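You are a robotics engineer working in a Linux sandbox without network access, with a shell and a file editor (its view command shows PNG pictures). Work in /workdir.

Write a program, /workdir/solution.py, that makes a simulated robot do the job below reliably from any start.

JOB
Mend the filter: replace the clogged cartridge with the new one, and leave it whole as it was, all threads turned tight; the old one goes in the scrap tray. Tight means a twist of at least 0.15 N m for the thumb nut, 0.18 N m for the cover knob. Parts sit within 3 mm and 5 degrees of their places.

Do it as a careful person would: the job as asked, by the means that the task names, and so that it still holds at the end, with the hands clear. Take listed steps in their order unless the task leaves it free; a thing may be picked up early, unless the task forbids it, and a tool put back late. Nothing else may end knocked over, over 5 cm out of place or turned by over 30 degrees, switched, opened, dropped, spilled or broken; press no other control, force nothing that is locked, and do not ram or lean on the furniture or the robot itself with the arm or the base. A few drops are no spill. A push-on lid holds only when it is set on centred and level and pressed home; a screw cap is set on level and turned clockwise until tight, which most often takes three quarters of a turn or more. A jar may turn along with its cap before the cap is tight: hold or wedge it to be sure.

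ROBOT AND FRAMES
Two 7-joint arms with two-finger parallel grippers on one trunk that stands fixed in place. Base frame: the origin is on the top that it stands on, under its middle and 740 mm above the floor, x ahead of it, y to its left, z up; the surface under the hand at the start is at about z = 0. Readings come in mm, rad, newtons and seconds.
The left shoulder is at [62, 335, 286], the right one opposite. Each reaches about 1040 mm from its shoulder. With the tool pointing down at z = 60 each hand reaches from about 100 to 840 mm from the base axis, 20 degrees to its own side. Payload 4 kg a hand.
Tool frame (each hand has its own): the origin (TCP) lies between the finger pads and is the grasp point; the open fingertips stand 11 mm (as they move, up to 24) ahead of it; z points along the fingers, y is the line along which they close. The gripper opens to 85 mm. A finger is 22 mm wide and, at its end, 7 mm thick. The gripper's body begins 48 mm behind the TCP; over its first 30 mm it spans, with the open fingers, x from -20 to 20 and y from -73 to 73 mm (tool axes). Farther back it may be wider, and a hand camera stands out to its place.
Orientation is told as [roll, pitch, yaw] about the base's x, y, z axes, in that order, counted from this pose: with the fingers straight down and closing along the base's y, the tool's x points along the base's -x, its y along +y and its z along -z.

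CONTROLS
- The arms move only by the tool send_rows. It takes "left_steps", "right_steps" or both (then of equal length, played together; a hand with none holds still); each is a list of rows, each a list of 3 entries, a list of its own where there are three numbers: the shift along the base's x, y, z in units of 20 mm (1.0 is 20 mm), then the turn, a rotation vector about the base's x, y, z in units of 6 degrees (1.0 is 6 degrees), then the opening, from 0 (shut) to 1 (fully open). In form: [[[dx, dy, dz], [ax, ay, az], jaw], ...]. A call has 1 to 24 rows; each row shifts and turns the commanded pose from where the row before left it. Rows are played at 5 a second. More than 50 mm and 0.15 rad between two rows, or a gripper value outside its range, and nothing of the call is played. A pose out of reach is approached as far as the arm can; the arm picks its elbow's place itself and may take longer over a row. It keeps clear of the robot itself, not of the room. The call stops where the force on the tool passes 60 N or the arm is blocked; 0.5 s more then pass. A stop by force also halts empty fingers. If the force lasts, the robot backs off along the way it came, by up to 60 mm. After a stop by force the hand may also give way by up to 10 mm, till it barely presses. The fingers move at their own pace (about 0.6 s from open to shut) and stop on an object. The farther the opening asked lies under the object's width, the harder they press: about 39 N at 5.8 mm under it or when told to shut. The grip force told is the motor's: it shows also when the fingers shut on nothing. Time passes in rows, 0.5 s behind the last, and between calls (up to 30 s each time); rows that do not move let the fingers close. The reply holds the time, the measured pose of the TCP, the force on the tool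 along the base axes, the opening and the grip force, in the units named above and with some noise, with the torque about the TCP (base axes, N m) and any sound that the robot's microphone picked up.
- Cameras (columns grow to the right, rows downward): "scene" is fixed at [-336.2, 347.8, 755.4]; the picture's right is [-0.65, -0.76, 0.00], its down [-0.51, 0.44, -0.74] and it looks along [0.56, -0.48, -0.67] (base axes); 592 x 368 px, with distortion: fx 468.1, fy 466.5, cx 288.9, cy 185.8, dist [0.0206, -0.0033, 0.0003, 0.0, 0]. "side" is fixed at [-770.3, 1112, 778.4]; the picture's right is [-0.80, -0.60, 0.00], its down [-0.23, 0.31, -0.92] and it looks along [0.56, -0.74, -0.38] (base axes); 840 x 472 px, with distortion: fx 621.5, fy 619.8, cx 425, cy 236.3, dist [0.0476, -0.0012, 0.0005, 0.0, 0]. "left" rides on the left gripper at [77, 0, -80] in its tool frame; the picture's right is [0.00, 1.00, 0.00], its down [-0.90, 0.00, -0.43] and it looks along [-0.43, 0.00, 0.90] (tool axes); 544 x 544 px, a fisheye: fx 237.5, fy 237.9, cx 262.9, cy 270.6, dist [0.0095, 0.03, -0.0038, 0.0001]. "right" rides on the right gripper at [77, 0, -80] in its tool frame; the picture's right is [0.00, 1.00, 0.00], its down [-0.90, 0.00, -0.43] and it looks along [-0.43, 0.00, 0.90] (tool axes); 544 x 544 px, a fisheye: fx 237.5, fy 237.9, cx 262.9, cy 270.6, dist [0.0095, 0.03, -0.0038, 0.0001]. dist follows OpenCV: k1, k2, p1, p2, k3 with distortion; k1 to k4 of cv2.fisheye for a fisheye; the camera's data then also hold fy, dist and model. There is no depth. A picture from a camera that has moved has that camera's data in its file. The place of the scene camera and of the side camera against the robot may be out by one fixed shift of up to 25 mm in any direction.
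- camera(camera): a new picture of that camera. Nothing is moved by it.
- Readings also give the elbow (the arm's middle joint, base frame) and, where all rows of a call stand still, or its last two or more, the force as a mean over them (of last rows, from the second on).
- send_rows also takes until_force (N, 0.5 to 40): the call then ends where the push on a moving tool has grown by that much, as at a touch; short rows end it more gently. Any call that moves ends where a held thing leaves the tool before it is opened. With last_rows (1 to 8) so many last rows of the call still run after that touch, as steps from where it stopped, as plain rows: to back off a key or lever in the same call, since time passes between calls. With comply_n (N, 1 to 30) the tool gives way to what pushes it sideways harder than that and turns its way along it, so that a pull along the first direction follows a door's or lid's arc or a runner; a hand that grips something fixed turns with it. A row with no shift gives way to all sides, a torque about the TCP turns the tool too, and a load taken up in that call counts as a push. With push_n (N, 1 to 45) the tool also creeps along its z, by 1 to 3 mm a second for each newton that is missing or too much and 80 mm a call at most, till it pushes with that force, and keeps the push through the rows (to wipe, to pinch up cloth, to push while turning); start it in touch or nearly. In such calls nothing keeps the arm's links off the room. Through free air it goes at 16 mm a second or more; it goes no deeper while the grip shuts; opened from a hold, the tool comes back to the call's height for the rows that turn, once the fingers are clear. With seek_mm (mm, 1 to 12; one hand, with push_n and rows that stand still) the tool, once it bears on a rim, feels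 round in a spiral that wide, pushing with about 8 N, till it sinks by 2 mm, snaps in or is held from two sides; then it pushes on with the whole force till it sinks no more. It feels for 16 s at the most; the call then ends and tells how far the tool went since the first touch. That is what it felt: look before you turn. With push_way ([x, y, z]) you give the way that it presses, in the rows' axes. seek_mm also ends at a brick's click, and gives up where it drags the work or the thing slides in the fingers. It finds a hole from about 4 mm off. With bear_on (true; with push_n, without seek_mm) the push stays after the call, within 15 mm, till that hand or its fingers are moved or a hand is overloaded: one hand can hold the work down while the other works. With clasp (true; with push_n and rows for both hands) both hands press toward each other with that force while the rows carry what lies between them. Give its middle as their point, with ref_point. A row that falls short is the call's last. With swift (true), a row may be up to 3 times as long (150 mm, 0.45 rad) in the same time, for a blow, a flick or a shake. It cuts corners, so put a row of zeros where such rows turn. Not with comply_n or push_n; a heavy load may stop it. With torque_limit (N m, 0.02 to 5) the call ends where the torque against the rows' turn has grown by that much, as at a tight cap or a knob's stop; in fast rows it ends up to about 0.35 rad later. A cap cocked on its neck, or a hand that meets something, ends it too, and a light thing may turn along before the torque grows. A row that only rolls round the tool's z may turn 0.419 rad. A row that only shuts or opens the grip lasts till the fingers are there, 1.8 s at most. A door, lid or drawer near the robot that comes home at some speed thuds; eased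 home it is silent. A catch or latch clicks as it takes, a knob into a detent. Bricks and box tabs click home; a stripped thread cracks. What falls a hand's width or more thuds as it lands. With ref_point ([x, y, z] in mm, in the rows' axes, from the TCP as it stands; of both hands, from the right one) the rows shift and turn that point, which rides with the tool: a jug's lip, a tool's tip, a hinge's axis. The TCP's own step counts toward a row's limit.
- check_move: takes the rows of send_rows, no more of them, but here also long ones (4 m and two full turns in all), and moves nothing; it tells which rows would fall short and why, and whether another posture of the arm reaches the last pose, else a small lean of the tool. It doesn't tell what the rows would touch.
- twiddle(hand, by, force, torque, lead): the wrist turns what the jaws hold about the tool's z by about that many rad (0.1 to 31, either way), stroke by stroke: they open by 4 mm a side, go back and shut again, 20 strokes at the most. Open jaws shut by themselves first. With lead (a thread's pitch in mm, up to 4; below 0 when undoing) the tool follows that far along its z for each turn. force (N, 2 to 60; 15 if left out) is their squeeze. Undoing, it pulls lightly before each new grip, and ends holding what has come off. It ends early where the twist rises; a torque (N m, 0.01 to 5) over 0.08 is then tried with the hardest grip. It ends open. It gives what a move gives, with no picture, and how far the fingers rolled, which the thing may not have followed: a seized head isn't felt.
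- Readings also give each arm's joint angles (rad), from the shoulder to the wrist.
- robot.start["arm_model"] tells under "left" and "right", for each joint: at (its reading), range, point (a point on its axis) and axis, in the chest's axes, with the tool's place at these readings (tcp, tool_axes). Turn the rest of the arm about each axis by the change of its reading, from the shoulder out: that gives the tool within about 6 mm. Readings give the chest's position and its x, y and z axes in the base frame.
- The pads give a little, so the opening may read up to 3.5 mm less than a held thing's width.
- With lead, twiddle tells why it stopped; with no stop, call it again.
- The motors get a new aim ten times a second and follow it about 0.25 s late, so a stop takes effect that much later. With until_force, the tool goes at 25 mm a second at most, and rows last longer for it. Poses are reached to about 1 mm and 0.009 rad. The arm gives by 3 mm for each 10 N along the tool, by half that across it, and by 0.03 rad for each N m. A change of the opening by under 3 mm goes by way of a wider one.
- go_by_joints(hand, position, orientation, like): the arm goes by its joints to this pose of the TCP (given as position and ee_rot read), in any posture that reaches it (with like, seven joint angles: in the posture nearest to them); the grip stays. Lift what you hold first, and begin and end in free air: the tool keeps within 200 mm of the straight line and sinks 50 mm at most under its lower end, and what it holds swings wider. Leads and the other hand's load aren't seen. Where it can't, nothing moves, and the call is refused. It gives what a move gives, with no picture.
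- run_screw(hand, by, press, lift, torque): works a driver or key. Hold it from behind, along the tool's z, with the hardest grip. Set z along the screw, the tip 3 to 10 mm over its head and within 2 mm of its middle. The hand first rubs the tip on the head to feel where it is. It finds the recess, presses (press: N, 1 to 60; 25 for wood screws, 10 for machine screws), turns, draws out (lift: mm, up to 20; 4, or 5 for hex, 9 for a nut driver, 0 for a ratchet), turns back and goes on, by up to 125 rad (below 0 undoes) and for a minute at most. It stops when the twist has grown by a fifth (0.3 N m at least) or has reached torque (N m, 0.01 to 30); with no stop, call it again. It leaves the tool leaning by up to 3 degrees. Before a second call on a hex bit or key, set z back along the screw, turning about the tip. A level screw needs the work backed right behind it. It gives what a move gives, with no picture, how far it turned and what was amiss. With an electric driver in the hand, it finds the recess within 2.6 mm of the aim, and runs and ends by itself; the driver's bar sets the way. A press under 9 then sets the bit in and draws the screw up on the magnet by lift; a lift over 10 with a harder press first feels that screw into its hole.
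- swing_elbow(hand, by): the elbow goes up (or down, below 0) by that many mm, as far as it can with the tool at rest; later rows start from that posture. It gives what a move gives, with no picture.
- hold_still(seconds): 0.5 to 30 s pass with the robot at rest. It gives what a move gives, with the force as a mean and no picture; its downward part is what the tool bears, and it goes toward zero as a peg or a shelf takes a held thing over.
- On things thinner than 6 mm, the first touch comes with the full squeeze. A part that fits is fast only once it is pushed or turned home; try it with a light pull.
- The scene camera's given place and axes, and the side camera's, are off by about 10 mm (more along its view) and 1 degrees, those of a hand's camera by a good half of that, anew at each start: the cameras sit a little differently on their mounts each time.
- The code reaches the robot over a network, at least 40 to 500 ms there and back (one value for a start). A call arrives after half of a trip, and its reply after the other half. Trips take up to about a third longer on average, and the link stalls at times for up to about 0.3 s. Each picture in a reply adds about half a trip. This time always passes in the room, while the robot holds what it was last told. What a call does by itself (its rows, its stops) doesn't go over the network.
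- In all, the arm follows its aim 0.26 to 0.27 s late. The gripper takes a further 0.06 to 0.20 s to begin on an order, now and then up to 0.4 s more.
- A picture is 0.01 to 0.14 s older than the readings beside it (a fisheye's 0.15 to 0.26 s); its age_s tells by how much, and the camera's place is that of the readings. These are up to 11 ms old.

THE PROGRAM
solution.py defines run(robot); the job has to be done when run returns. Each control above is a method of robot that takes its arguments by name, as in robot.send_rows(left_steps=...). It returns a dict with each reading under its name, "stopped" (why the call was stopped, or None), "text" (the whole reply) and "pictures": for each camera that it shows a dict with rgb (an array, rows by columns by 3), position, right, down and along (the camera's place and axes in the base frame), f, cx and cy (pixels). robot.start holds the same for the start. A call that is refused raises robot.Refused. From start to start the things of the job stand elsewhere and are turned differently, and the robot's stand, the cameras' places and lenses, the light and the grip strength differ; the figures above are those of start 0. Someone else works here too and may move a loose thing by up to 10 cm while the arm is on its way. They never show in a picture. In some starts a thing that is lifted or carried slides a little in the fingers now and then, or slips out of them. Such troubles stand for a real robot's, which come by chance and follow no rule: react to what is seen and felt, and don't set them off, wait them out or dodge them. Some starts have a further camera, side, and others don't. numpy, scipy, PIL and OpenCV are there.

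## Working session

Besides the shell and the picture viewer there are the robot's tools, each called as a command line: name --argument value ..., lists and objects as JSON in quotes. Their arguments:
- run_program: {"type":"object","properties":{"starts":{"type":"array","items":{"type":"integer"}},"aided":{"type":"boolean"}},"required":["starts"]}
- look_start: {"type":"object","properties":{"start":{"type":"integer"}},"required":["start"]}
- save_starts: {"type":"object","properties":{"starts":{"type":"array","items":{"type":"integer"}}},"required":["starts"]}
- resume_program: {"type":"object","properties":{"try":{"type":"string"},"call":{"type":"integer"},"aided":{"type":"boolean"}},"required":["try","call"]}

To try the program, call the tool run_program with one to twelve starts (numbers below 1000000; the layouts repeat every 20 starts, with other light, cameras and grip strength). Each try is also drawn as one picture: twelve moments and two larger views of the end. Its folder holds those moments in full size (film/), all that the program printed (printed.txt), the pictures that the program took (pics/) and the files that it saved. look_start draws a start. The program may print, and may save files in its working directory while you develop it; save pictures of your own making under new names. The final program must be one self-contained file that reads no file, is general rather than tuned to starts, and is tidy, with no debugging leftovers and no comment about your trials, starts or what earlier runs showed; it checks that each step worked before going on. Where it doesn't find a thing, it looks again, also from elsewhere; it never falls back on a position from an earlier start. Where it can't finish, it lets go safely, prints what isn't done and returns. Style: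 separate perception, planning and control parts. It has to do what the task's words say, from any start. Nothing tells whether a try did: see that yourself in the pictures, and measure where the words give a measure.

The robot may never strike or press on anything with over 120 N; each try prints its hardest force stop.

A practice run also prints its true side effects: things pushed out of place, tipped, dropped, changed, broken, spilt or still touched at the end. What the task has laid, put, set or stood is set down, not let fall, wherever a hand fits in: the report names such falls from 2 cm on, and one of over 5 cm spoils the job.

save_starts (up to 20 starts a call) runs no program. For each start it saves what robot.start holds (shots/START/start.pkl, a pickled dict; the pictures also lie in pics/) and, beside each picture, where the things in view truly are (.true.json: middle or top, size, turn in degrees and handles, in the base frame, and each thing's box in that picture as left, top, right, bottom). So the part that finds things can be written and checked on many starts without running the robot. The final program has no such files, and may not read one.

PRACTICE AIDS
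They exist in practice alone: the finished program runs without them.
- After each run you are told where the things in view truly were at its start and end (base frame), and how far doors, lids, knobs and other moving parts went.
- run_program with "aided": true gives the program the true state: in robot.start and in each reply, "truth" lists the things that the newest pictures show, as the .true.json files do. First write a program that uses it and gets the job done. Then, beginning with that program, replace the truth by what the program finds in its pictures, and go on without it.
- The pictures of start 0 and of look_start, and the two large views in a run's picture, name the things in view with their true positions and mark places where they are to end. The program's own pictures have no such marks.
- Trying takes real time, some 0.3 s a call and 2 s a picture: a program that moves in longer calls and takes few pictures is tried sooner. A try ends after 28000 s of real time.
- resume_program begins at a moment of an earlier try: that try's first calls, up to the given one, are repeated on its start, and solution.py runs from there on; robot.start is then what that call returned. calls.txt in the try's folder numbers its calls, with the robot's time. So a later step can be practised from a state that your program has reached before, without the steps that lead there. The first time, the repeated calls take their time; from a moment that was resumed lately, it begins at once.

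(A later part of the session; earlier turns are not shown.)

View /workdir/v/a.png

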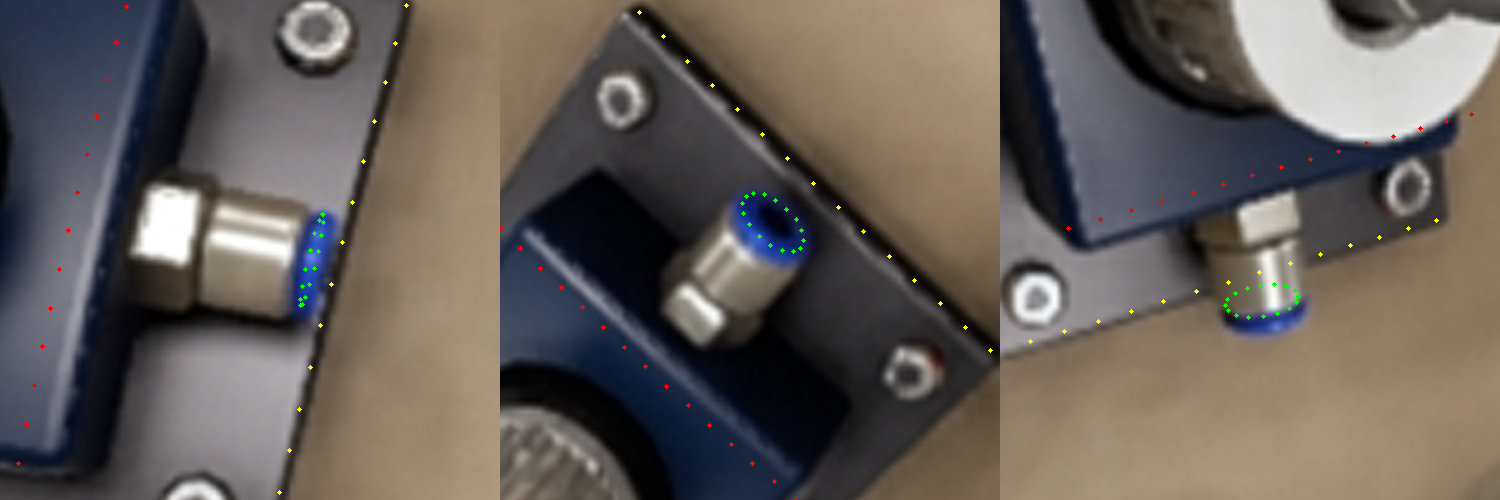

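```bash
cd /workdir && ls && cp -r src src_v4 && wc -l src/*.py && cat src/a_head.py src/b_perception.py
```

```text
base.py
build.py
calfit.py
cam.py
cover_items.pkl
crop.py
data.py
dbg.py
dbg2.py
ed.py
exp_strip.py
lib.py
lv.py
mock.py
mont.py
pics
runs
shots
solution.py
src
src_v1
src_v2
src_v3
st1.py
st2.py
start0
summ.py
t1.py
t10.py
t11.py
t12.py
t13.py
t14.py
t15.py
t16.py
t17.py
t18.py
t19.py
t2.py
t20.py
t21.py
t3.py
t4.py
t5.py
t6.py
t7.py
t8.py
t9.py
v
vv.py
   85 src/a_head.py
  392 src/b_perception.py
  331 src/c_planning.py
  164 src/d_control.py
   83 src/dev.py
  384 src/e_crew.py
  293 src/f_job.py
   36 src/x1.py
   31 src/x2.py
   19 src/x3.py
   19 src/x4.py
 1837 total
"""Mend the vacuum filter: take it apart, swap the cartridge, scrap the old one and build it up tight.

Lengths are in mm, angles in rad, forces in N, and places in the base frame, with the bench at z = 0.
The file has five parts: perception, planning, control of an arm, handling with both arms, and the job.
"""
from functools import partial
from itertools import islice, product
from typing import NamedTuple

import cv2
import numpy as np
from scipy import ndimage
from scipy.optimize import least_squares
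from scipy.spatial.transform import Rotation


class Part(NamedTuple):
    """A part of the filter: a body of revolution with a bore for the stud."""
    name: str
    colour: str
    radius: float
    sole: float         # radius of its foot
    height: float
    bore: float         # radius of the ring that shows in the middle of its top
    width: float        # what the jaws read when they hold it
    grip: float         # height of the TCP over its foot when it is held
    seat: float         # height of its foot in the whole filter
    squeeze: float      # how far under its width the jaws are sent
    pitch: float = 0.0
    twist: float = 0.0  # N m that count as tight
    lobes: int = 0

    @property
    def hue(self):
        """The colour that all its sides have in common."""
        return 'grey' if self.colour in ('white', 'clear') else self.colour


KNOB = Part('cover knob', 'red', 15.3, 9, 22, 5.2, 29.4, 28, 97, 29, pitch=1.0, twist=0.18, lobes=6)
COVER = Part('cover', 'clear', 26, 27, 61, 3.5, 51, 56, 36, 9)
NUT = Part('thumb nut', 'yellow', 16, 16, 12, 5, 31.5, 25.5, 74, 31, pitch=1.5, twist=0.15)
OLD = Part('clogged cartridge', 'brown', 17, 17, 32, 6.5, 33.5, 36, 42, 16)
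NEW = Part('new cartridge', 'white', 17, 17, 32, 6.5, 33.5, 36, 42, 16)

STUD_TIP = 109.0
BLOCK_RADIUS, BLOCK_HEIGHT = 72.0, 42.0
TRAY_SIZE, TRAY_HEIGHT, TRAY_FLOOR = np.array([130.0, 100.0]), 35.0, 4.0


class Failure(Exception):
    """A step of the job did not work."""


class GiveUp(Failure):
    """A step can't be made to work by trying again."""


class Lost(Failure):
    """A part has slipped out of the fingers, or is not where it should be."""

    def __init__(self, part, place):
        super().__init__(f'the {part.name} was lost')
        self.part, self.place = part, np.array(place[:2])


class NoThread(Failure):
    """A part doesn't take the stud's thread, as when it is upside down."""


def unit(angle):
    return np.stack([np.cos(angle), np.sin(angle)], -1)


def at_height(xy, z):
    xy = np.asarray(xy, float)
    return np.concatenate([xy, np.broadcast_to(z, xy.shape[:-1])[..., None]], -1)


def wrapped(angle, period=2 * np.pi):
    return (angle + period / 2) % period - period / 2


def apart(a, b):
    return np.linalg.norm(np.asarray(a)[..., :2] - np.asarray(b)[..., :2], axis=-1)


# ======================================================================================================
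# Perception
# ======================================================================================================

CELL = 4.0
GRID = np.stack(np.meshgrid(np.arange(-160, 800, CELL), np.arange(-760, 760, CELL), indexing='ij'), -1)


def ramp(value, low, high):
    return np.clip((value - low) / (high - low), 0, 1)


def ring_mean(image, inner, outer):
    """The mean of a map on GRID over a ring round each cell."""
    reach = int(outer / CELL)
    distance = np.hypot(*np.mgrid[-reach:reach + 1, -reach:reach + 1]) * CELL
    kernel = ((distance >= inner) & (distance <= outer)).astype(np.float32)
    return cv2.filter2D(image.astype(np.float32), -1, kernel / kernel.sum())


def distance_to(mask):
    return ndimage.distance_transform_edt(~mask) * CELL


def cells_of(xy):
    index = np.rint((np.asarray(xy)[..., :2] - GRID[0, 0]) / CELL).astype(int)
    return np.clip(index[..., 0], 0, GRID.shape[0] - 1), np.clip(index[..., 1], 0, GRID.shape[1] - 1)


def project(picture, mount, points):
    """Pixels of points in a fisheye picture; mount is the camera's error, a shift and a turn."""
    axes = np.array([picture['right'], picture['down'], picture['along']], float)
    local = (points - np.asarray(picture['position'], float)) @ axes.T - mount[:3]
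    x, y, z = np.moveaxis(local @ Rotation.from_rotvec(mount[3:]).as_matrix(), -1, 0)
    off_axis = np.maximum(np.hypot(x, y), 1e-9)
    angle = np.minimum(np.arctan2(off_axis, z), 1.8)
    scale = angle * np.polyval([*picture['dist'][3::-1], 1], angle ** 2) / off_axis
    return np.stack([picture['cx'] + picture['f'] * x * scale, picture['cy'] + picture['fy'] * y * scale], -1)


class Lens:
    """A hand camera's seat on its mount, found from sightings of things that stood still."""

    def __init__(self):
        self.mount = np.zeros(6)

    def calibrate(self, pictures, points):
        """Takes where one point seemed to be in each picture, and returns where it is."""
        pixels = [project(picture, self.mount, point) for picture, point in zip(pictures, points)]
        spread = np.array([4, 4, 6, 0.01, 0.01, 0.01])

        def misfit(x):
            point = at_height(x[6:], points[0][2])
            errors = [project(picture, x[:6], point) - pixel for picture, pixel in zip(pictures, pixels)]
            return np.concatenate([np.ravel(errors) / 0.25, x[:6] / spread])

        best = least_squares(misfit, np.r_[self.mount, points[-1][:2]], loss='soft_l1', f_scale=2,
                             x_scale=np.r_[spread, 4, 4])
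        self.mount = best.x[:6]
        return best.x[6:]


def slopes(image, blur):
    smooth = cv2.GaussianBlur(image.astype(np.float32), (0, 0), blur)
    return [cv2.Sobel(smooth, cv2.CV_32F, *order) / 8 for order in ((1, 0), (0, 1))]


def spread_out(image, mask):
    """A smooth image that follows the given one where the mask is set."""
    small = cv2.resize(np.dstack([image * mask[..., None], mask]).astype(np.float32), (68, 68),
                       interpolation=cv2.INTER_AREA)
    small = cv2.GaussianBlur(small, (0, 0), 4) + 0.02 * cv2.GaussianBlur(small, (0, 0), 20)
    return cv2.resize(small[..., :-1] / (small[..., -1:] + 1e-9), mask.shape[::-1])


def unmasked(dark):
    """All but the dark that reaches in from the top or bottom: the fisheye's surround and the fingers."""
    blobs = ndimage.label(dark)[0]
    return ~ndimage.binary_dilation(np.isin(blobs, np.r_[blobs[0], blobs[-1]]) & dark, iterations=4)


class View:
    """A hand camera's picture. Its tone is log lightness, redness and yellowness, told against the bench's."""

    def __init__(self, picture, lens, bench_points):
        self.picture, self.lens = picture, lens
        self.position = np.asarray(picture['position'], float)
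        log = np.log(cv2.GaussianBlur(np.asarray(picture['rgb'], np.float32), (0, 0), 0.6) + 8)
        tone = np.dstack([log.mean(2), log[..., 0] - log[..., 1], log[..., 1] - log[..., 2]])
        self.open = unmasked(tone[..., 0] < 3.6)
        tone -= self._usual_tone(tone, bench_points)
        self.open &= unmasked(tone[..., 0] < -1.15)
        bench = self._bench_region(tone)
        local = spread_out(tone, bench)
        self.tone = tone - spread_out(tone, bench & ((tone - local)[..., 1:].sum(2) > -0.04))
        light, red, yellow = np.moveaxis(self.tone, -1, 0)
        warm = cv2.GaussianBlur(red + yellow, (0, 0), 0.8)
        like_bench = (warm > -0.08) & (np.maximum(red, yellow) < 0.15) & (red > -0.1) & (light > -1.2)
        self.colours = {
            'plain': like_bench,
            'bench': like_bench & ndimage.binary_dilation(bench, iterations=12),
            'red': ramp(red, 0.2, 0.4) * ramp(red - yellow, 0.1, 0.3),
            'yellow': ramp(yellow, 0.2, 0.4) * ramp(yellow - red, 0.1, 0.3),
            'brown': ramp(warm, 0.2, 0.4) * (1 - ramp(red - yellow, 0.25, 0.45)) * ramp(red, 0.03, 0.1),
            'white': ramp(-warm, 0.04, 0.12) * ramp(light, -0.3, 0.1),
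            'clear': ramp(-warm, 0.02, 0.08) * ramp(light, -0.9, -0.5),
            'grey': np.maximum(ramp(-warm, 0.04, 0.1), light < -1.2),
            'steel': ramp(-warm, 0.07, 0.15) * (1 - ramp(light, 0.0, 0.3)),
        }

    def _usual_tone(self, tone, bench_points):
        points = at_height(bench_points, 0)
        samples = self.sample(tone, points)[self.sample(self.open, points) > 0.9]
        if len(samples) < 50:
            samples = tone[self.open][::20]
        middle = np.median(samples, 0)
        for width in (0.15, 0.1, 0.06):
            alike = np.abs(samples - middle)[:, 1:].sum(1) < width
            middle = np.median(samples[alike], 0) if alike.any() else middle
        return middle

    def _bench_region(self, tone):
        """The edgeless patches that have the usual colour in good part; sheen pales the rest of them."""
        steep = np.linalg.norm(np.dstack(slopes(tone * [1, 2, 2], 1.2)), axis=2)
        usual = self.open & (np.abs(tone[..., 1:]).sum(2) < 0.07) & (tone[..., 0] > -0.9)
        limit = max(0.04, 2.8 * np.median(steep[usual])) if usual.any() else 0.04
        blobs = ndimage.label(ndimage.binary_erosion(self.open & (steep < limit), iterations=2))[0]
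        area, votes = np.bincount(blobs.ravel()), np.bincount(blobs.ravel(), usual.ravel())
        return ((votes > 100) & (votes > 0.2 * area))[blobs] & (blobs > 0)

    def pixels(self, points):
        return project(self.picture, self.lens.mount, points)

    def sample(self, image, points):
        pixels = self.pixels(points).astype(np.float32)
        flat = pixels.reshape(-1, 2)
        rows = np.resize(flat, (-(-len(flat) // 1024), 1024, 2))
        values = cv2.remap(image.astype(np.float32), rows, None, cv2.INTER_LINEAR)
        return values.reshape(-1, *image.shape[2:])[:len(flat)].reshape(pixels.shape[:-1] + image.shape[2:])

    def plan(self, colour, z):
        """A colour's map on GRID, as if all that is seen lay at height z."""
        return self.sample(self.colours[colour] * self.open, at_height(GRID, z))

    def sees(self, z):
        return self.sample(self.open, at_height(GRID, z))


def filter_score(view):
    """How much each cell looks like a red knob over a steel block on the open bench."""
    red = view.plan('red', KNOB.seat + KNOB.height)
    knob = ring_mean(red, 6, 13) * (1 - ring_mean(red, 26, 34)) ** 2
    block = ramp(ring_mean(view.plan('steel', 20), 25, 50), 0, 0.4)
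    return knob * block * ramp(ring_mean(view.plan('plain', 0), 80, 110), 0.25, 0.75)


def part_score(view, part):
    """How much each cell looks like the part standing on the bench."""
    top = view.plan(part.colour, part.height)
    score = ring_mean(top, part.bore + 1, part.radius - 2)
    score *= ramp(ring_mean(view.plan('plain', part.height / 2), part.radius + 8, part.radius + 24), 0.3, 0.9)
    if part.colour == 'white':
        light = view.sample(view.tone[..., 0], at_height(GRID, part.height))
        face = ring_mean(light, part.bore + 1, part.radius - 2)
        score *= 0.3 + 0.7 * ramp(face - ring_mean(light, 0, 4), 0, 0.25)
    return score


def patch_score(view, part):
    """How much each cell looks like the part on the bench, however it lies."""
    colour = view.plan(part.hue, part.height / 2)
    return ring_mean(colour, 0, part.radius - 2) * (1 - ring_mean(colour, 2 * part.radius, 2 * part.radius + 12)) ** 2


def likely_places(views, score, z, count=3):
    """The best cells by a score, over all views that see them: a list of (score, place)."""
    total, weight = 0, 0.3
    for view in views:
        closeness = view.sees(z) / (1 + (apart(GRID, view.position) / 450) ** 4)
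        total = total + closeness * ndimage.uniform_filter(ndimage.maximum_filter(score(view), 5), 3)
        weight = weight + closeness
    total = total / weight
    places = []
    for _ in range(count):
        best = np.unravel_index(np.argmax(total), total.shape)
        places.append((float(total[best]), GRID[best]))
        total = np.where(apart(GRID, GRID[best]) < 50, 0, total)
    return places


class Tray(NamedTuple):
    centre: np.ndarray
    heading: float

    def depth(self, xy):
        """How far points lie inside the tray's outline."""
        local = (xy - self.centre) @ np.array([unit(self.heading), unit(self.heading + np.pi / 2)]).T
        return (TRAY_SIZE / 2 - np.abs(local)).min(-1)


def find_tray(views):
    """The red patch that is most like the tray in size, or None."""
    best, least = None, 45.0
    for view in views:
        rim, foot = (ndimage.binary_fill_holes(ndimage.binary_closing(view.plan('red', z) > 0.5, iterations=2))
                     for z in (TRAY_HEIGHT, 8))
        blobs, count = ndimage.label(ndimage.binary_opening(rim & foot, iterations=3))
        for blob in range(1, count + 1):
            points = GRID[blobs == blob].astype(np.float32)
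            centre, size, degrees = cv2.minAreaRect(points)
            heading = np.radians(degrees) + (np.pi / 2 if size[1] > size[0] else 0)
            area = len(points) * CELL ** 2
            misfit = (np.abs(np.sort(size)[::-1] + CELL - TRAY_SIZE).sum() + 40 * abs(1 - area / TRAY_SIZE.prod())
                      + apart(centre, view.position) / 40)
            if misfit < least:
                best, least = Tray(np.array(centre), heading), misfit
    return best


class Fix(NamedTuple):
    """Where a part was seen, which way a lobe of it points, and how well the picture bore that out."""
    place: np.ndarray
    phase: float
    edges: float
    colour: float

    @property
    def sure(self):
        return self.edges > 0.42 and self.colour > 0.5


def outline(part, toward, phase):
    """Points on the edges of a standing part that show from one side, their normals, and which are the bore's."""
    angles = np.linspace(0, 2 * np.pi, 48, endpoint=False)
    if part.colour == 'clear':
        far, near = toward + np.pi + np.linspace(-1.9, 1.9, 36), toward + np.linspace(-1.3, 1.3, 24)
        rings = [((part.radius - 1.8) * unit(far), part.height, far), ((part.radius + 0.7) * unit(near), 0, near),
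                 (part.bore * unit(angles[::4]), part.height, angles[::4])]
    else:
        wave = 1.3 if part.lobes else 0.0
        radius = part.radius + wave * np.cos(part.lobes * (angles - phase))
        lean = np.arctan(wave * part.lobes * np.sin(part.lobes * (angles - phase)) / radius)
        rings = [(radius[:, None] * unit(angles), part.height, angles + lean),
                 (part.bore * unit(angles[::2]), part.height, angles[::2])]
    facing = np.concatenate([facing for *_, facing in rings])
    is_bore = np.arange(len(facing)) >= len(facing) - len(rings[-1][2])
    return np.concatenate([at_height(xy, z) for xy, z, _ in rings]), at_height(unit(facing), 0), is_bore


class EdgeFit:
    """Lays the outline of a part that stands with its foot at a given height on the edges in a view."""

    def __init__(self, view, part, foot):
        self.view, self.part, self.foot = view, part, foot
        if part.colour == 'red':
            image, blur, self.faint = view.picture['rgb'] @ np.array([[1], [-1], [0]]) / 100, 0.8, 0.05
        elif part.colour == 'clear':
            image, blur, self.faint = view.tone * [0.35, 2.5, 2.5], 1.2, 0.025
        else:
            image, blur, self.faint = view.tone, 0.6, 0.06
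        self.slopes = np.dstack(slopes(image, blur))

    def outline(self, place, phase):
        return outline(self.part, np.arctan2(*(self.view.position[:2] - place)[::-1]), phase)

    def steps(self, place, phase, shifts):
        """The strength of the edge at each outline point, for each of the shifts of the points."""
        points, normals, _ = self.outline(place, phase)
        points = points + at_height(place, self.foot)
        tangent = self.view.pixels(points + np.cross([0, 0, 0.5], normals)) - self.view.pixels(points)
        tangent /= np.linalg.norm(tangent, axis=-1, keepdims=True)
        along_u, along_v = np.split(self.view.sample(self.slopes, points + shifts), 2, axis=-1)
        return np.linalg.norm(along_u * tangent[:, 1:] - along_v * tangent[:, :1], axis=-1)

    def match(self, place, phase, shifts):
        steps = self.steps(place, phase, at_height(shifts, 0)[:, None])
        return (steps / (steps + self.faint)).mean(1)

    def search(self, guess, reach):
        steps = np.arange(-reach, reach + 0.5)
        shifts = np.stack(np.meshgrid(steps, steps), -1).reshape(-1, 2)
        phases = np.radians(np.arange(0, 60, 7.5)) if self.part.lobes else [0.0]
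        scores = np.array([self.match(guess, phase, shifts) for phase in phases])
        which, where = np.unravel_index(np.argmax(scores), scores.shape)
        return guess + shifts[where], phases[which]

    def refine(self, place, phase):
        """Least squares on the nearest edge across each outline point; the sizes of rim and bore are left free."""
        across = np.linspace(-2.4, 2.4, 25)
        for _ in range(4):
            points, normals, is_bore = self.outline(place, phase)
            steps = self.steps(place, phase, across[:, None, None] * normals)
            peak = np.maximum(steps - 0.7 * steps.max(0), 0)
            offset = across @ peak / (peak.sum(0) + 1e-9)
            weight = steps.max(0) / (steps.max(0) + 2 * self.faint) * (np.abs(offset) < 2)
            weight *= np.where(is_bore, 1, 0.03) if self.part.lobes else 1
            turn = points[:, 0] * normals[:, 1] - points[:, 1] * normals[:, 0]
            model = np.c_[normals[:, :2], turn / 10, ~is_bore, is_bore]
            change = np.zeros(5)
            for tolerance in (2.0, 0.8, 0.5, 0.4):
                trust = weight / (1 + ((offset - model @ change) / tolerance) ** 2)
                change = np.linalg.solve(model.T * trust @ model + 0.005 * np.eye(5), model.T * trust @ offset)
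            place, phase = place + change[:2], phase + change[2] / 10
        return place, phase


def fit_part(view, part, guess, foot, reach=10):
    """Where a standing part is, within reach of the guess."""
    fit = EdgeFit(view, part, foot)
    place, phase = fit.refine(*fit.search(np.array(guess[:2], float), reach))
    face = place + (part.radius + part.bore) / 2 * unit(np.linspace(0, 2 * np.pi, 24))
    colour = view.sample(view.colours[part.colour], at_height(face, foot + part.height)).mean()
    return Fix(place, phase, float(fit.match(place, phase, np.zeros((1, 2)))[0]), float(colour))


class Posture(NamedTuple):
    """How a part lies: its middle, which way and how far its top leans, and how well the pictures bore that out."""
    centre: np.ndarray
    way: float
    lean: float
    match: float


def rims_of(part):
    """Points on the rims of a standing part, from its middle."""
    body = 24.5 if part.colour == 'clear' else part.radius + 0.15 * part.lobes
    return np.concatenate([at_height(radius * unit(np.arange(20) * np.pi / 10), z - part.height / 2)
                           for radius, z in ((part.sole, 0), (body, 8), (body, part.height))])


def silhouette_match(view, part, points):
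    """For each set of points, how much more of the part's colour lies just inside their outline than outside."""
    angles = np.arange(24) * np.pi / 12
    pixels = view.pixels(points)
    corners = np.take_along_axis(pixels, np.argmax(pixels @ unit(angles).T, axis=1)[..., None], axis=1)
    sides = np.roll(corners, -1, axis=1) - corners
    steps = np.array([-1, -2.5, -5, 1, 2.5, 5])
    probes = corners + sides / 2 + steps[:, None, None, None] * unit(angles + np.pi / 24)
    values = ndimage.map_coordinates(view.open * view.colours[part.hue], [probes[..., 1], probes[..., 0]], order=1)
    return np.average(values[:3].mean(0) - values[3:].mean(0), axis=1, weights=np.linalg.norm(sides, axis=2) + 0.1)


def fit_lean(views, part, guess, lean):
    """The posture near a place that best fits the views, for a part that rests with this lean."""
    rims = Rotation.from_euler('y', lean).apply(rims_of(part))
    height, best = -rims[:, 2].min(), np.r_[guess, 0]
    for reach, count, step in ((24, 12, 4), (4, 1, 2), (2, 1, 1), (1, 1, 0.5)):
        shifts, turns = np.arange(-reach, reach + 0.1, step), np.arange(-count, count + 1) * step * np.pi / 48
        trials = best + np.array(list(product(shifts, shifts, turns if np.sin(lean) > 0.1 else [0])))
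        points = rims @ Rotation.from_euler('z', -trials[:, 2:]).as_matrix() + at_height(trials[:, None, :2], height)
        matches = np.mean([silhouette_match(view, part, points) for view in views], 0)
        best = trials[np.argmax(matches)]
    return Posture(at_height(best[:2], height), best[2], lean, float(matches.max()))


def fit_posture(views, part, guess):
    """Finds in which of its resting postures a part lies near a place."""
    leans = [0, np.pi / 2] + [np.pi] * (part.sole != part.radius) + [0.96] * (part.sole < part.radius)
    return max((fit_lean(views, part, guess, lean) for lean in leans), key=lambda posture: posture.match)


def spot_part(view, part, near, reach, is_free):
    """A sure fix of a part that stands on a free piece of the bench within reach of a place, or None."""
    def score(seen):
        return part_score(seen, part) * (1 - ramp(apart(GRID, near), reach, reach + 40))

    def is_good(fix):
        rims = rims_of(part) + at_height(fix.place, part.height / 2)
        return fix.sure and is_free(fix.place) and silhouette_match(view, part, rims[None])[0] > 0.2

    guesses = [near] + [place for value, place in likely_places([view], score, part.height) if value > 0.2]
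    return next(filter(is_good, (fit_part(view, part, guess, 0, reach=12) for guess in guesses)), None)


def is_on_stud(view, part, stud, foot):
    """Whether a part shows on the stud at this height. The cover there takes its colour from what is under it."""
    fix = fit_part(view, part, stud, foot, reach=6)
    return apart(fix.place, stud) < 3.5 and (fix.edges > 0.6 if part.colour == 'clear' else fix.sure)


def lies_in_tray(view, part, tray):
    """Whether a patch of the part's colour and about its size shows inside the tray."""
    inside = ndimage.binary_opening(view.plan(part.colour, part.height * 0.7) > 0.4) & (tray.depth(GRID) > 2)
    return inside.sum() * CELL ** 2 > part.radius ** 2


def share_of(view, colour, place, radius, z):
    """How much of the camera's half of a disc has a colour; a held part may hide the other half."""
    toward = np.arctan2(*(view.position[:2] - place)[::-1])
    points = place + np.linspace(0, radius, 8)[:, None, None] * unit(toward + np.linspace(-1.5, 1.5, 16))
    return float(view.sample(view.colours[colour], at_height(points, z)).mean())
```

```bash
cd /workdir && cat src/c_planning.py
```

```text
# ======================================================================================================
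# Planning
# ======================================================================================================
# A pose is [x, y, z, heading, tilt]. The heading is the way from the fingers to the hand's camera. The
# arm is most at ease when that is its bearing, the way from its own foot to the hand; the twist is the
# difference. A tilt below 0 points the fingers away from the camera's side.

FINGERTIP = 24.0
HOVER = 70.0
GAP = 14.0
OVER_STUD = STUD_TIP + GAP + 2
TOWER = KNOB.seat + KNOB.height + 4
POST = np.zeros(2)
TWISTS = (0, 0.5, -0.5, 1.0, -1.0, 1.55, -1.55, 2.1, -2.1, 2.6, -2.6)
QUARTER = np.pi / 2
SWING = (-0.65, -0.65 + QUARTER)     # the tilts between which the hand keeps clear of the bench


def pose_at(place, z, heading, tilt=0.0):
    return np.array([place[0], place[1], z, heading, tilt], float)


def polar_pose(base, radius, way, z, twist=0.0):
    return pose_at(base + radius * unit(way), z, way + twist)


def overview(base, outward, way, twist):
    """A pose high over the bench; the way and the twist are told for the left arm."""
    return polar_pose(base, 248, way * outward, 400, twist * outward)


def axes_of(pose):
    return Rotation.from_euler('ZXY', [pose[3], np.pi, pose[4]])


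def raised(pose, by):
    return pose + [0, 0, by, 0, 0]


def at_least(pose, z):
    return raised(pose, max(0.0, z - pose[2]))


def backed_off(pose, by):
    return pose - np.r_[axes_of(pose).apply([0, 0, by]), 0, 0]


def bearing(base, place):
    return np.arctan2(place[1] - base[1], place[0] - base[0])


def lowest_tcp(tilt):
    """The height of the TCP at which the fingers just clear the bench."""
    return FINGERTIP * np.cos(tilt) + 11 * abs(np.sin(tilt)) + 1.5


def grip_offset(part, tilt):
    """From the middle of a standing part's foot to the TCP: along the heading, and up."""
    return -10 * np.sin(tilt), max(part.grip, lowest_tcp(tilt))


def grip_pose(part, place, foot, heading, tilt=0.0):
    ahead, up = grip_offset(part, tilt)
    return pose_at(place + ahead * unit(heading), foot + up, heading, tilt)


def cradle_pose(centre, heading, tilt):
    """Where the hand takes a part by its middle, so that it can turn it over."""
    return pose_at(centre[:2] - 10 * np.sin(tilt) * unit(heading), max(centre[2] + 12, lowest_tcp(tilt)), heading, tilt)


def holding_pose(centre, offset, heading, tilt):
    """The pose that brings a point, told in the tool's axes, to the centre."""
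    pose = np.r_[centre, heading, tilt]
    return pose - np.r_[axes_of(pose).apply(offset), 0, 0]


def opening_for(part):
    return min(85.0, part.width + 24)


def on_flats(heading, part, phase):
    """The nearest heading at which the jaws meet two flats of a lobed part."""
    if not part.lobes or phase is None:
        return heading
    return heading + wrapped(phase - heading, 2 * np.pi / part.lobes)


def sweep(start, goal, base, step, turn):
    """Poses from start to goal, on a spiral about the arm's foot."""
    angles, radii = (np.array([measure(base, start), measure(base, goal)]) for measure in (bearing, apart))
    length = np.linalg.norm([radii.max() * np.ptp(angles), np.ptp(radii), goal[2] - start[2]])
    count = int(np.ceil(max(length / step, np.linalg.norm((goal - start)[3:]) / turn, 1e-6)))
    share = np.arange(1, count + 1) / count
    poses = start + share[:, None] * (goal - start)
    poses[:, :2] = base + np.interp(share, [0, 1], radii)[:, None] * unit(np.interp(share, [0, 1], angles))
    return poses


def paced(poses, step, turn):
    """Poses along a path, after its first, that lie at most a step and a turn apart."""
    changes = np.diff(poses, axis=0)
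    rows = np.maximum(np.linalg.norm(changes[:, :3], axis=1) / step, np.linalg.norm(changes[:, 3:], axis=1) / turn)
    rows = np.r_[0, np.cumsum(rows + 1e-9)]
    wanted = np.linspace(0, rows[-1], int(np.ceil(rows[-1])) + 1)[1:]
    return np.stack([np.interp(wanted, rows, column) for column in np.transpose(poses)], -1)


def tracks(start, goal, base):
    """Ways from start to goal, flat on the bench and in small steps: straight on, or by an arc about the arm's foot."""
    ends = [raised(end, -end[2]) for end in (start, goal)]
    arcs = [[np.r_[base + radius * unit(bearing(base, end)), end[2:]] for end in ends] for radius in (250, 320, 400, 480)]
    for arc in ([], *arcs):
        corners = [ends[0], *arc, ends[1]]
        yield np.concatenate([corners[:1], *(sweep(a, b, base, 10, 0.07) for a, b in zip(corners, corners[1:]))])


def hand_points(pose, opening, carried=None):
    """Points on the hand, and on the foot of what it carries."""
    half = opening / 2
    boxes = [((-11, 11), (half, half + 8), (FINGERTIP, 0)), ((-12, 12), (half + 20,), (-10,)),
             ((-20, 20), (0, half, half + 30), (-35,)), ((70, 86, 102), (0, 18), (-75, -115)),
             ((-60, -40), (0, 25), (-75, -120)), ((50, 85), (0, 22, 45), (-135, -170))]
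    points = [(x, side * y, z) for xs, ys, zs in boxes for x in xs for y in ys for z in zs for side in (-1, 1)]
    round_it = unit(np.arange(12) * np.pi / 6)
    points = np.concatenate([points, *(at_height(46 * round_it, z) for z in (-85, -170, -250, -330))])
    points = pose[:3] + axes_of(pose).apply(points)
    if carried:
        ahead, up = grip_offset(carried, pose[4])
        foot = pose[:2] - ahead * unit(pose[3]) + np.r_[carried.radius * round_it, np.zeros((1, 2))]
        points = np.concatenate([points, at_height(foot, pose[2] - up)])
    return points


class Bench:
    """What is known to stand on the bench, and where it was seen to be bare."""

    def __init__(self, bases):
        self.bases = bases
        self.bare = self.strange = self.wall = np.zeros(GRID.shape[:2], bool)
        self.stud = None
        self.tray = None
        self.stack = {part: part.seat for part in (OLD, NUT, COVER, KNOB)}     # on the stud: height of the foot
        self.thread_top = {part: part.seat for part in (NEW, *self.stack)}      # the highest at which it was fast
        self.loose = {}                                                         # on the bench: place
        self.missing = {}                                                       # where it was last known to be
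        self.fallen = set()                                                     # may have landed upside down

    def lose(self, part, place):
        self.stack.pop(part, None)
        self.loose.pop(part, None)
        self.missing[part] = place
        self.fallen.add(part)

    def is_free(self, part, places):
        """Whether nothing else is known to stand at these places."""
        others = [apart(places, spot) > 25 for other, spot in self.loose.items() if other is not part]
        return np.all([apart(places, self.stud) > 40, *others], 0)

    def chart(self, views):
        """Marks the bare cells, those ahead of the robot with something unknown, like the leaflet, and as wall all
        that lies near or behind the bench's far edge."""
        self.bare = np.any([(view.plan('bench', 0) > 0.9) & (apart(GRID, view.position) < 950) for view in views], 0)
        known = (self.known_heights() > 0) | (self.tray.depth(GRID) > -6)
        unknown = ~self.bare & (distance_to(known) > 6) & (GRID[..., 0] > 110)
        self.strange = distance_to(distance_to(~unknown) > 18) <= 20
        corners = cv2.convexHull(cv2.findNonZero(ndimage.binary_opening(self.bare, iterations=4).astype(np.uint8)))
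        top = cv2.fillConvexPoly(np.zeros(self.bare.shape, np.uint8), corners, 1) > 0
        self.wall = distance_to(np.maximum.accumulate(top) & ~top & (GRID[..., 0] > 250)) < 25

    def sample_points(self, camera):
        """Points that a camera at this place mostly sees as bare bench."""
        below = self.bare & (apart(GRID, camera) < max(camera[2], 150))
        ahead = (GRID[..., 0] > 60) & (GRID[..., 0] < 400) & (np.abs(GRID[..., 1]) < 350)
        return GRID[below if below.sum() > 500 else ahead][::3]

    def known_heights(self, aim=None):
        """A height map of the known things, but for the part that stands at the aim."""
        discs = [(place, part.radius + 2, part.height) for part, place in self.loose.items()]
        discs.append((self.stud, COVER.radius, TOWER if KNOB in self.stack else STUD_TIP))
        discs = [disc for disc in discs if aim is None or apart(disc[0], aim) > 10]
        discs += [(self.stud, BLOCK_RADIUS, BLOCK_HEIGHT), (POST, 55, 160), *((base, 46, 330) for base in self.bases)]
        rim = np.where(np.abs(self.tray.depth(GRID) - 2) <= 3, TRAY_HEIGHT, 0)
        return np.max([rim, *(np.where(apart(GRID, place) <= radius, z, 0) for place, radius, z in discs)], 0)

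    def height_maps(self, aim=None, roomy=False):
        """Three maps with less and less margin. The first takes unknown things as tall right from their edge."""
        known, strange = np.maximum(self.known_heights(aim), 1000 * self.wall), self.strange
        sloping = np.where(strange, np.minimum(275, 70 + 2.2 * distance_to(~strange)), 0)
        return [cv2.dilate(np.maximum(known, unknown).astype(np.float32),
                           cv2.getStructuringElement(cv2.MORPH_ELLIPSE, (size, size)))
                for unknown, size in ((275 * strange, 11), (sloping, 7), (sloping, 5 if roomy else 3))]

    def free_spots(self, part, users, count=20):
        """Bare spots for a part, the best first; users is a list of (arm's foot, least and most distance from it)."""
        taken = ~self.bare | (self.known_heights() > 0) | (self.tray.depth(GRID) > 0)
        room = distance_to(taken)
        cost = 0.6 * apart(GRID, self.stud) - 2 * np.minimum(room, 60)
        cost += 2 * np.maximum(0, 115 - distance_to(self.strange)) + 1.5 * np.maximum(0, 80 - GRID[..., 0])
        on_the_way = self.stud + np.linspace(0, 1, 12)[:, None, None, None] * (GRID - self.stud)
        cost += 400 * self.strange[cells_of(on_the_way)].any(0)
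        keep_off = [(POST, 160), *((base, 190) for base in self.bases), *((place, 85) for place in self.loose.values())]
        for place, distance in keep_off:
            cost += 2.5 * np.maximum(0, distance - apart(GRID, place))
        for base, least, most in users:
            cost += 8 * np.abs(apart(GRID, base) - np.clip(apart(GRID, base), least, most))
        cost[room < part.radius + 22] = np.inf
        for _ in range(count):
            best = np.unravel_index(np.argmin(cost), cost.shape)
            if np.isfinite(cost[best]):
                yield GRID[best]
                cost[apart(GRID, GRID[best]) < 40] = np.inf


def is_clear(heights, poses, opening):
    for pose in poses:
        points = hand_points(pose, opening)
        below = heights[cells_of(points)]
        if np.any(points[:, 2] < np.where(below > 0, below + 3, -1)):
            return False
    return True


def in_reach(base, pose):
    """A first sieve: the wrist must lie neither too near the shoulder nor too far from it."""
    return 250 < np.linalg.norm(backed_off(pose, 310)[:3] - np.r_[base, 286]) < 730


def easy_reach(base, tilt):
    """An arm's foot, and the distances from it between which the hand works well with this tilt."""
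    return base, 280 + 200 * tilt, 600 + 200 * tilt


def skimming(needed, start, goal):
    """Heights along a track that keep over the needed ones and slope down no steeper than the arm follows."""
    needed = ndimage.maximum_filter1d(needed, 3)
    needed[[0, -1]] = np.maximum(needed[[0, -1]], [start, goal])
    steps = np.arange(len(needed))
    return (needed - 20 * np.abs(steps[:, None] - steps)).max(1)


def clear_routes(bench, base, start, goal, opening, carried):
    """Paths from over the start to over the goal that keep clear of things; low, short and roomy ones first.
    What is carried low comes to little harm if it slips."""
    maps, ranked = bench.height_maps(), []
    least, gap = min(start[2], goal[2]), GAP if carried else GAP + 8
    for track in tracks(start, goal, base):
        points = np.array([hand_points(pose, opening, carried) for pose in track])
        needs = [(heights[cells_of(points)] + gap - points[..., 2]).max(1) for heights in maps]
        costs = [np.maximum(need, least).max() + penalty for need, penalty in zip(needs, (0, 70, 200))]
        needed, length = needs[np.argmin(costs)], apart(track[1:], track[:-1]).sum()
        for floor in [least] + [z for z in (165, 230, 320) if z > least + 30]:
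            path = track.copy()
            path[:, 2] = skimming(np.maximum(needed, floor), start[2], goal[2])
            ranked.append((min(costs) + 0.3 * length + path[:, 2].mean(), path))
    return [path for _, path in sorted(ranked, key=lambda entry: entry[0])]


def has_room(heights, part, pose):
    return is_clear(heights, np.linspace(backed_off(pose, HOVER), pose, 4), opening_for(part))


def grip_options(bench, base, part, place, foot, tilt=0.0, phase=None, roomy=False):
    """Poses at which the hand can take or leave a part that stands at a place, the roomiest first."""
    offered = set()
    for heights in bench.height_maps(place, roomy):
        for twist in TWISTS:
            heading = on_flats(bearing(base, place) + twist, part, phase)
            pose = grip_pose(part, place, foot, heading, tilt)
            if (round(heading, 2) not in offered and in_reach(base, pose) and in_reach(base, backed_off(pose, HOVER))
                    and has_room(heights, part, pose)):
                offered.add(round(heading, 2))
                yield pose


def suits_arm(bench, base, pose):
    """Whether a pose is in reach with the elbow off the wall. A tilt to one side swings the elbow out about twice
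    as far as the wrist."""
    wrist = backed_off(pose, 310)
    elbow = base + min(apart(base, wrist), 390) * unit(2 * bearing(base, wrist) - bearing(base, pose))
    return (in_reach(base, pose) and in_reach(base, backed_off(pose, HOVER))
            and not bench.wall[apart(GRID, elbow) < 60].any())


def fallen_grip_options(bench, base, part, posture):
    """Poses at which the hand can take a fallen part across its axis, each with its cost."""
    centre, way = posture.centre, bearing(base, posture.centre)
    if np.sin(posture.lean) > 0.1:
        twists = product(wrapped(posture.way - way + np.array([0, np.pi])), (0, 0.35, -0.35))
    else:
        twists = product(TWISTS, [0])
    felt_out = (apart(GRID, centre) < 45) & (apart(GRID, bench.stud) > 22) & ~bench.wall
    maps = [np.where(felt_out, 0, heights) for heights in bench.height_maps(aim=centre)]
    for (twist, skew), tilt in product(twists, (0.0, -0.35, 0.35, -0.65)):
        pose = cradle_pose(centre, way + twist + skew, tilt)
        tightness = next((rank for rank, heights in enumerate(maps) if has_room(heights, part, pose)), None)
        if tightness is not None and suits_arm(bench, base, pose):
            yield tightness + 3 * abs(skew) + 1.5 * abs(tilt) + 0.2 * abs(twist), pose


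def turning_options(bench, base, part):
    """Free spots and headings at which the hand can swing through all its tilts, with the poses on the way.
    It swings across the arm or right along it: between these, the elbow would fling round as the wrist straightens."""
    heights = bench.height_maps()[1]
    spots = bench.free_spots(part, [(base, 340, 540)], count=60)
    for spot, twist in product(spots, (1.6, -1.6, 1.95, -1.95, 1.3, -1.3, 2.25, -2.25, 0)):
        heading = bearing(base, spot) + twist
        poses = [cradle_pose(at_height(spot, part.height / 2), heading, tilt) for tilt in np.linspace(*SWING, 5)]
        if spot[0] > 100 and all(suits_arm(bench, base, pose) and has_room(heights, part, pose) for pose in poses):
            yield spot, heading, [backed_off(poses[0], 45), *poses[::2], backed_off(poses[-1], 45)]


def stroke_options(bench, base, part, phase):
    """Pairs of headings (low, high) to turn a part on the stud between, a whole number of flats apart."""
    heights = bench.height_maps(aim=bench.stud)[1]
    for span in (4 * np.pi / 3, np.pi, 2 * np.pi / 3):
        for shift in (0, 0.5, -0.5, 1.0, -1.0):
            low = on_flats(bearing(base, bench.stud) + shift - span / 2, part, phase)
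            poses = [grip_pose(part, bench.stud, part.seat, heading) for heading in np.linspace(low, low + span, 16)]
            if is_clear(heights, poses, opening_for(part)):
                yield low, low + span


def vantages(base, place, z, twists=(0, 0.8, -0.8)):
    """Poses at about height z from which the hand's camera sees a place well."""
    way, distance = bearing(base, place), apart(base, place)
    for radius in dict.fromkeys([np.clip(distance, 270, 660), np.clip(distance, 320, 560)]):
        for twist in twists:
            yield polar_pose(base, radius, way, z, twist)
    yield polar_pose(base, np.clip(distance, 260, 480), way, max(z, 240), twists[0])
```

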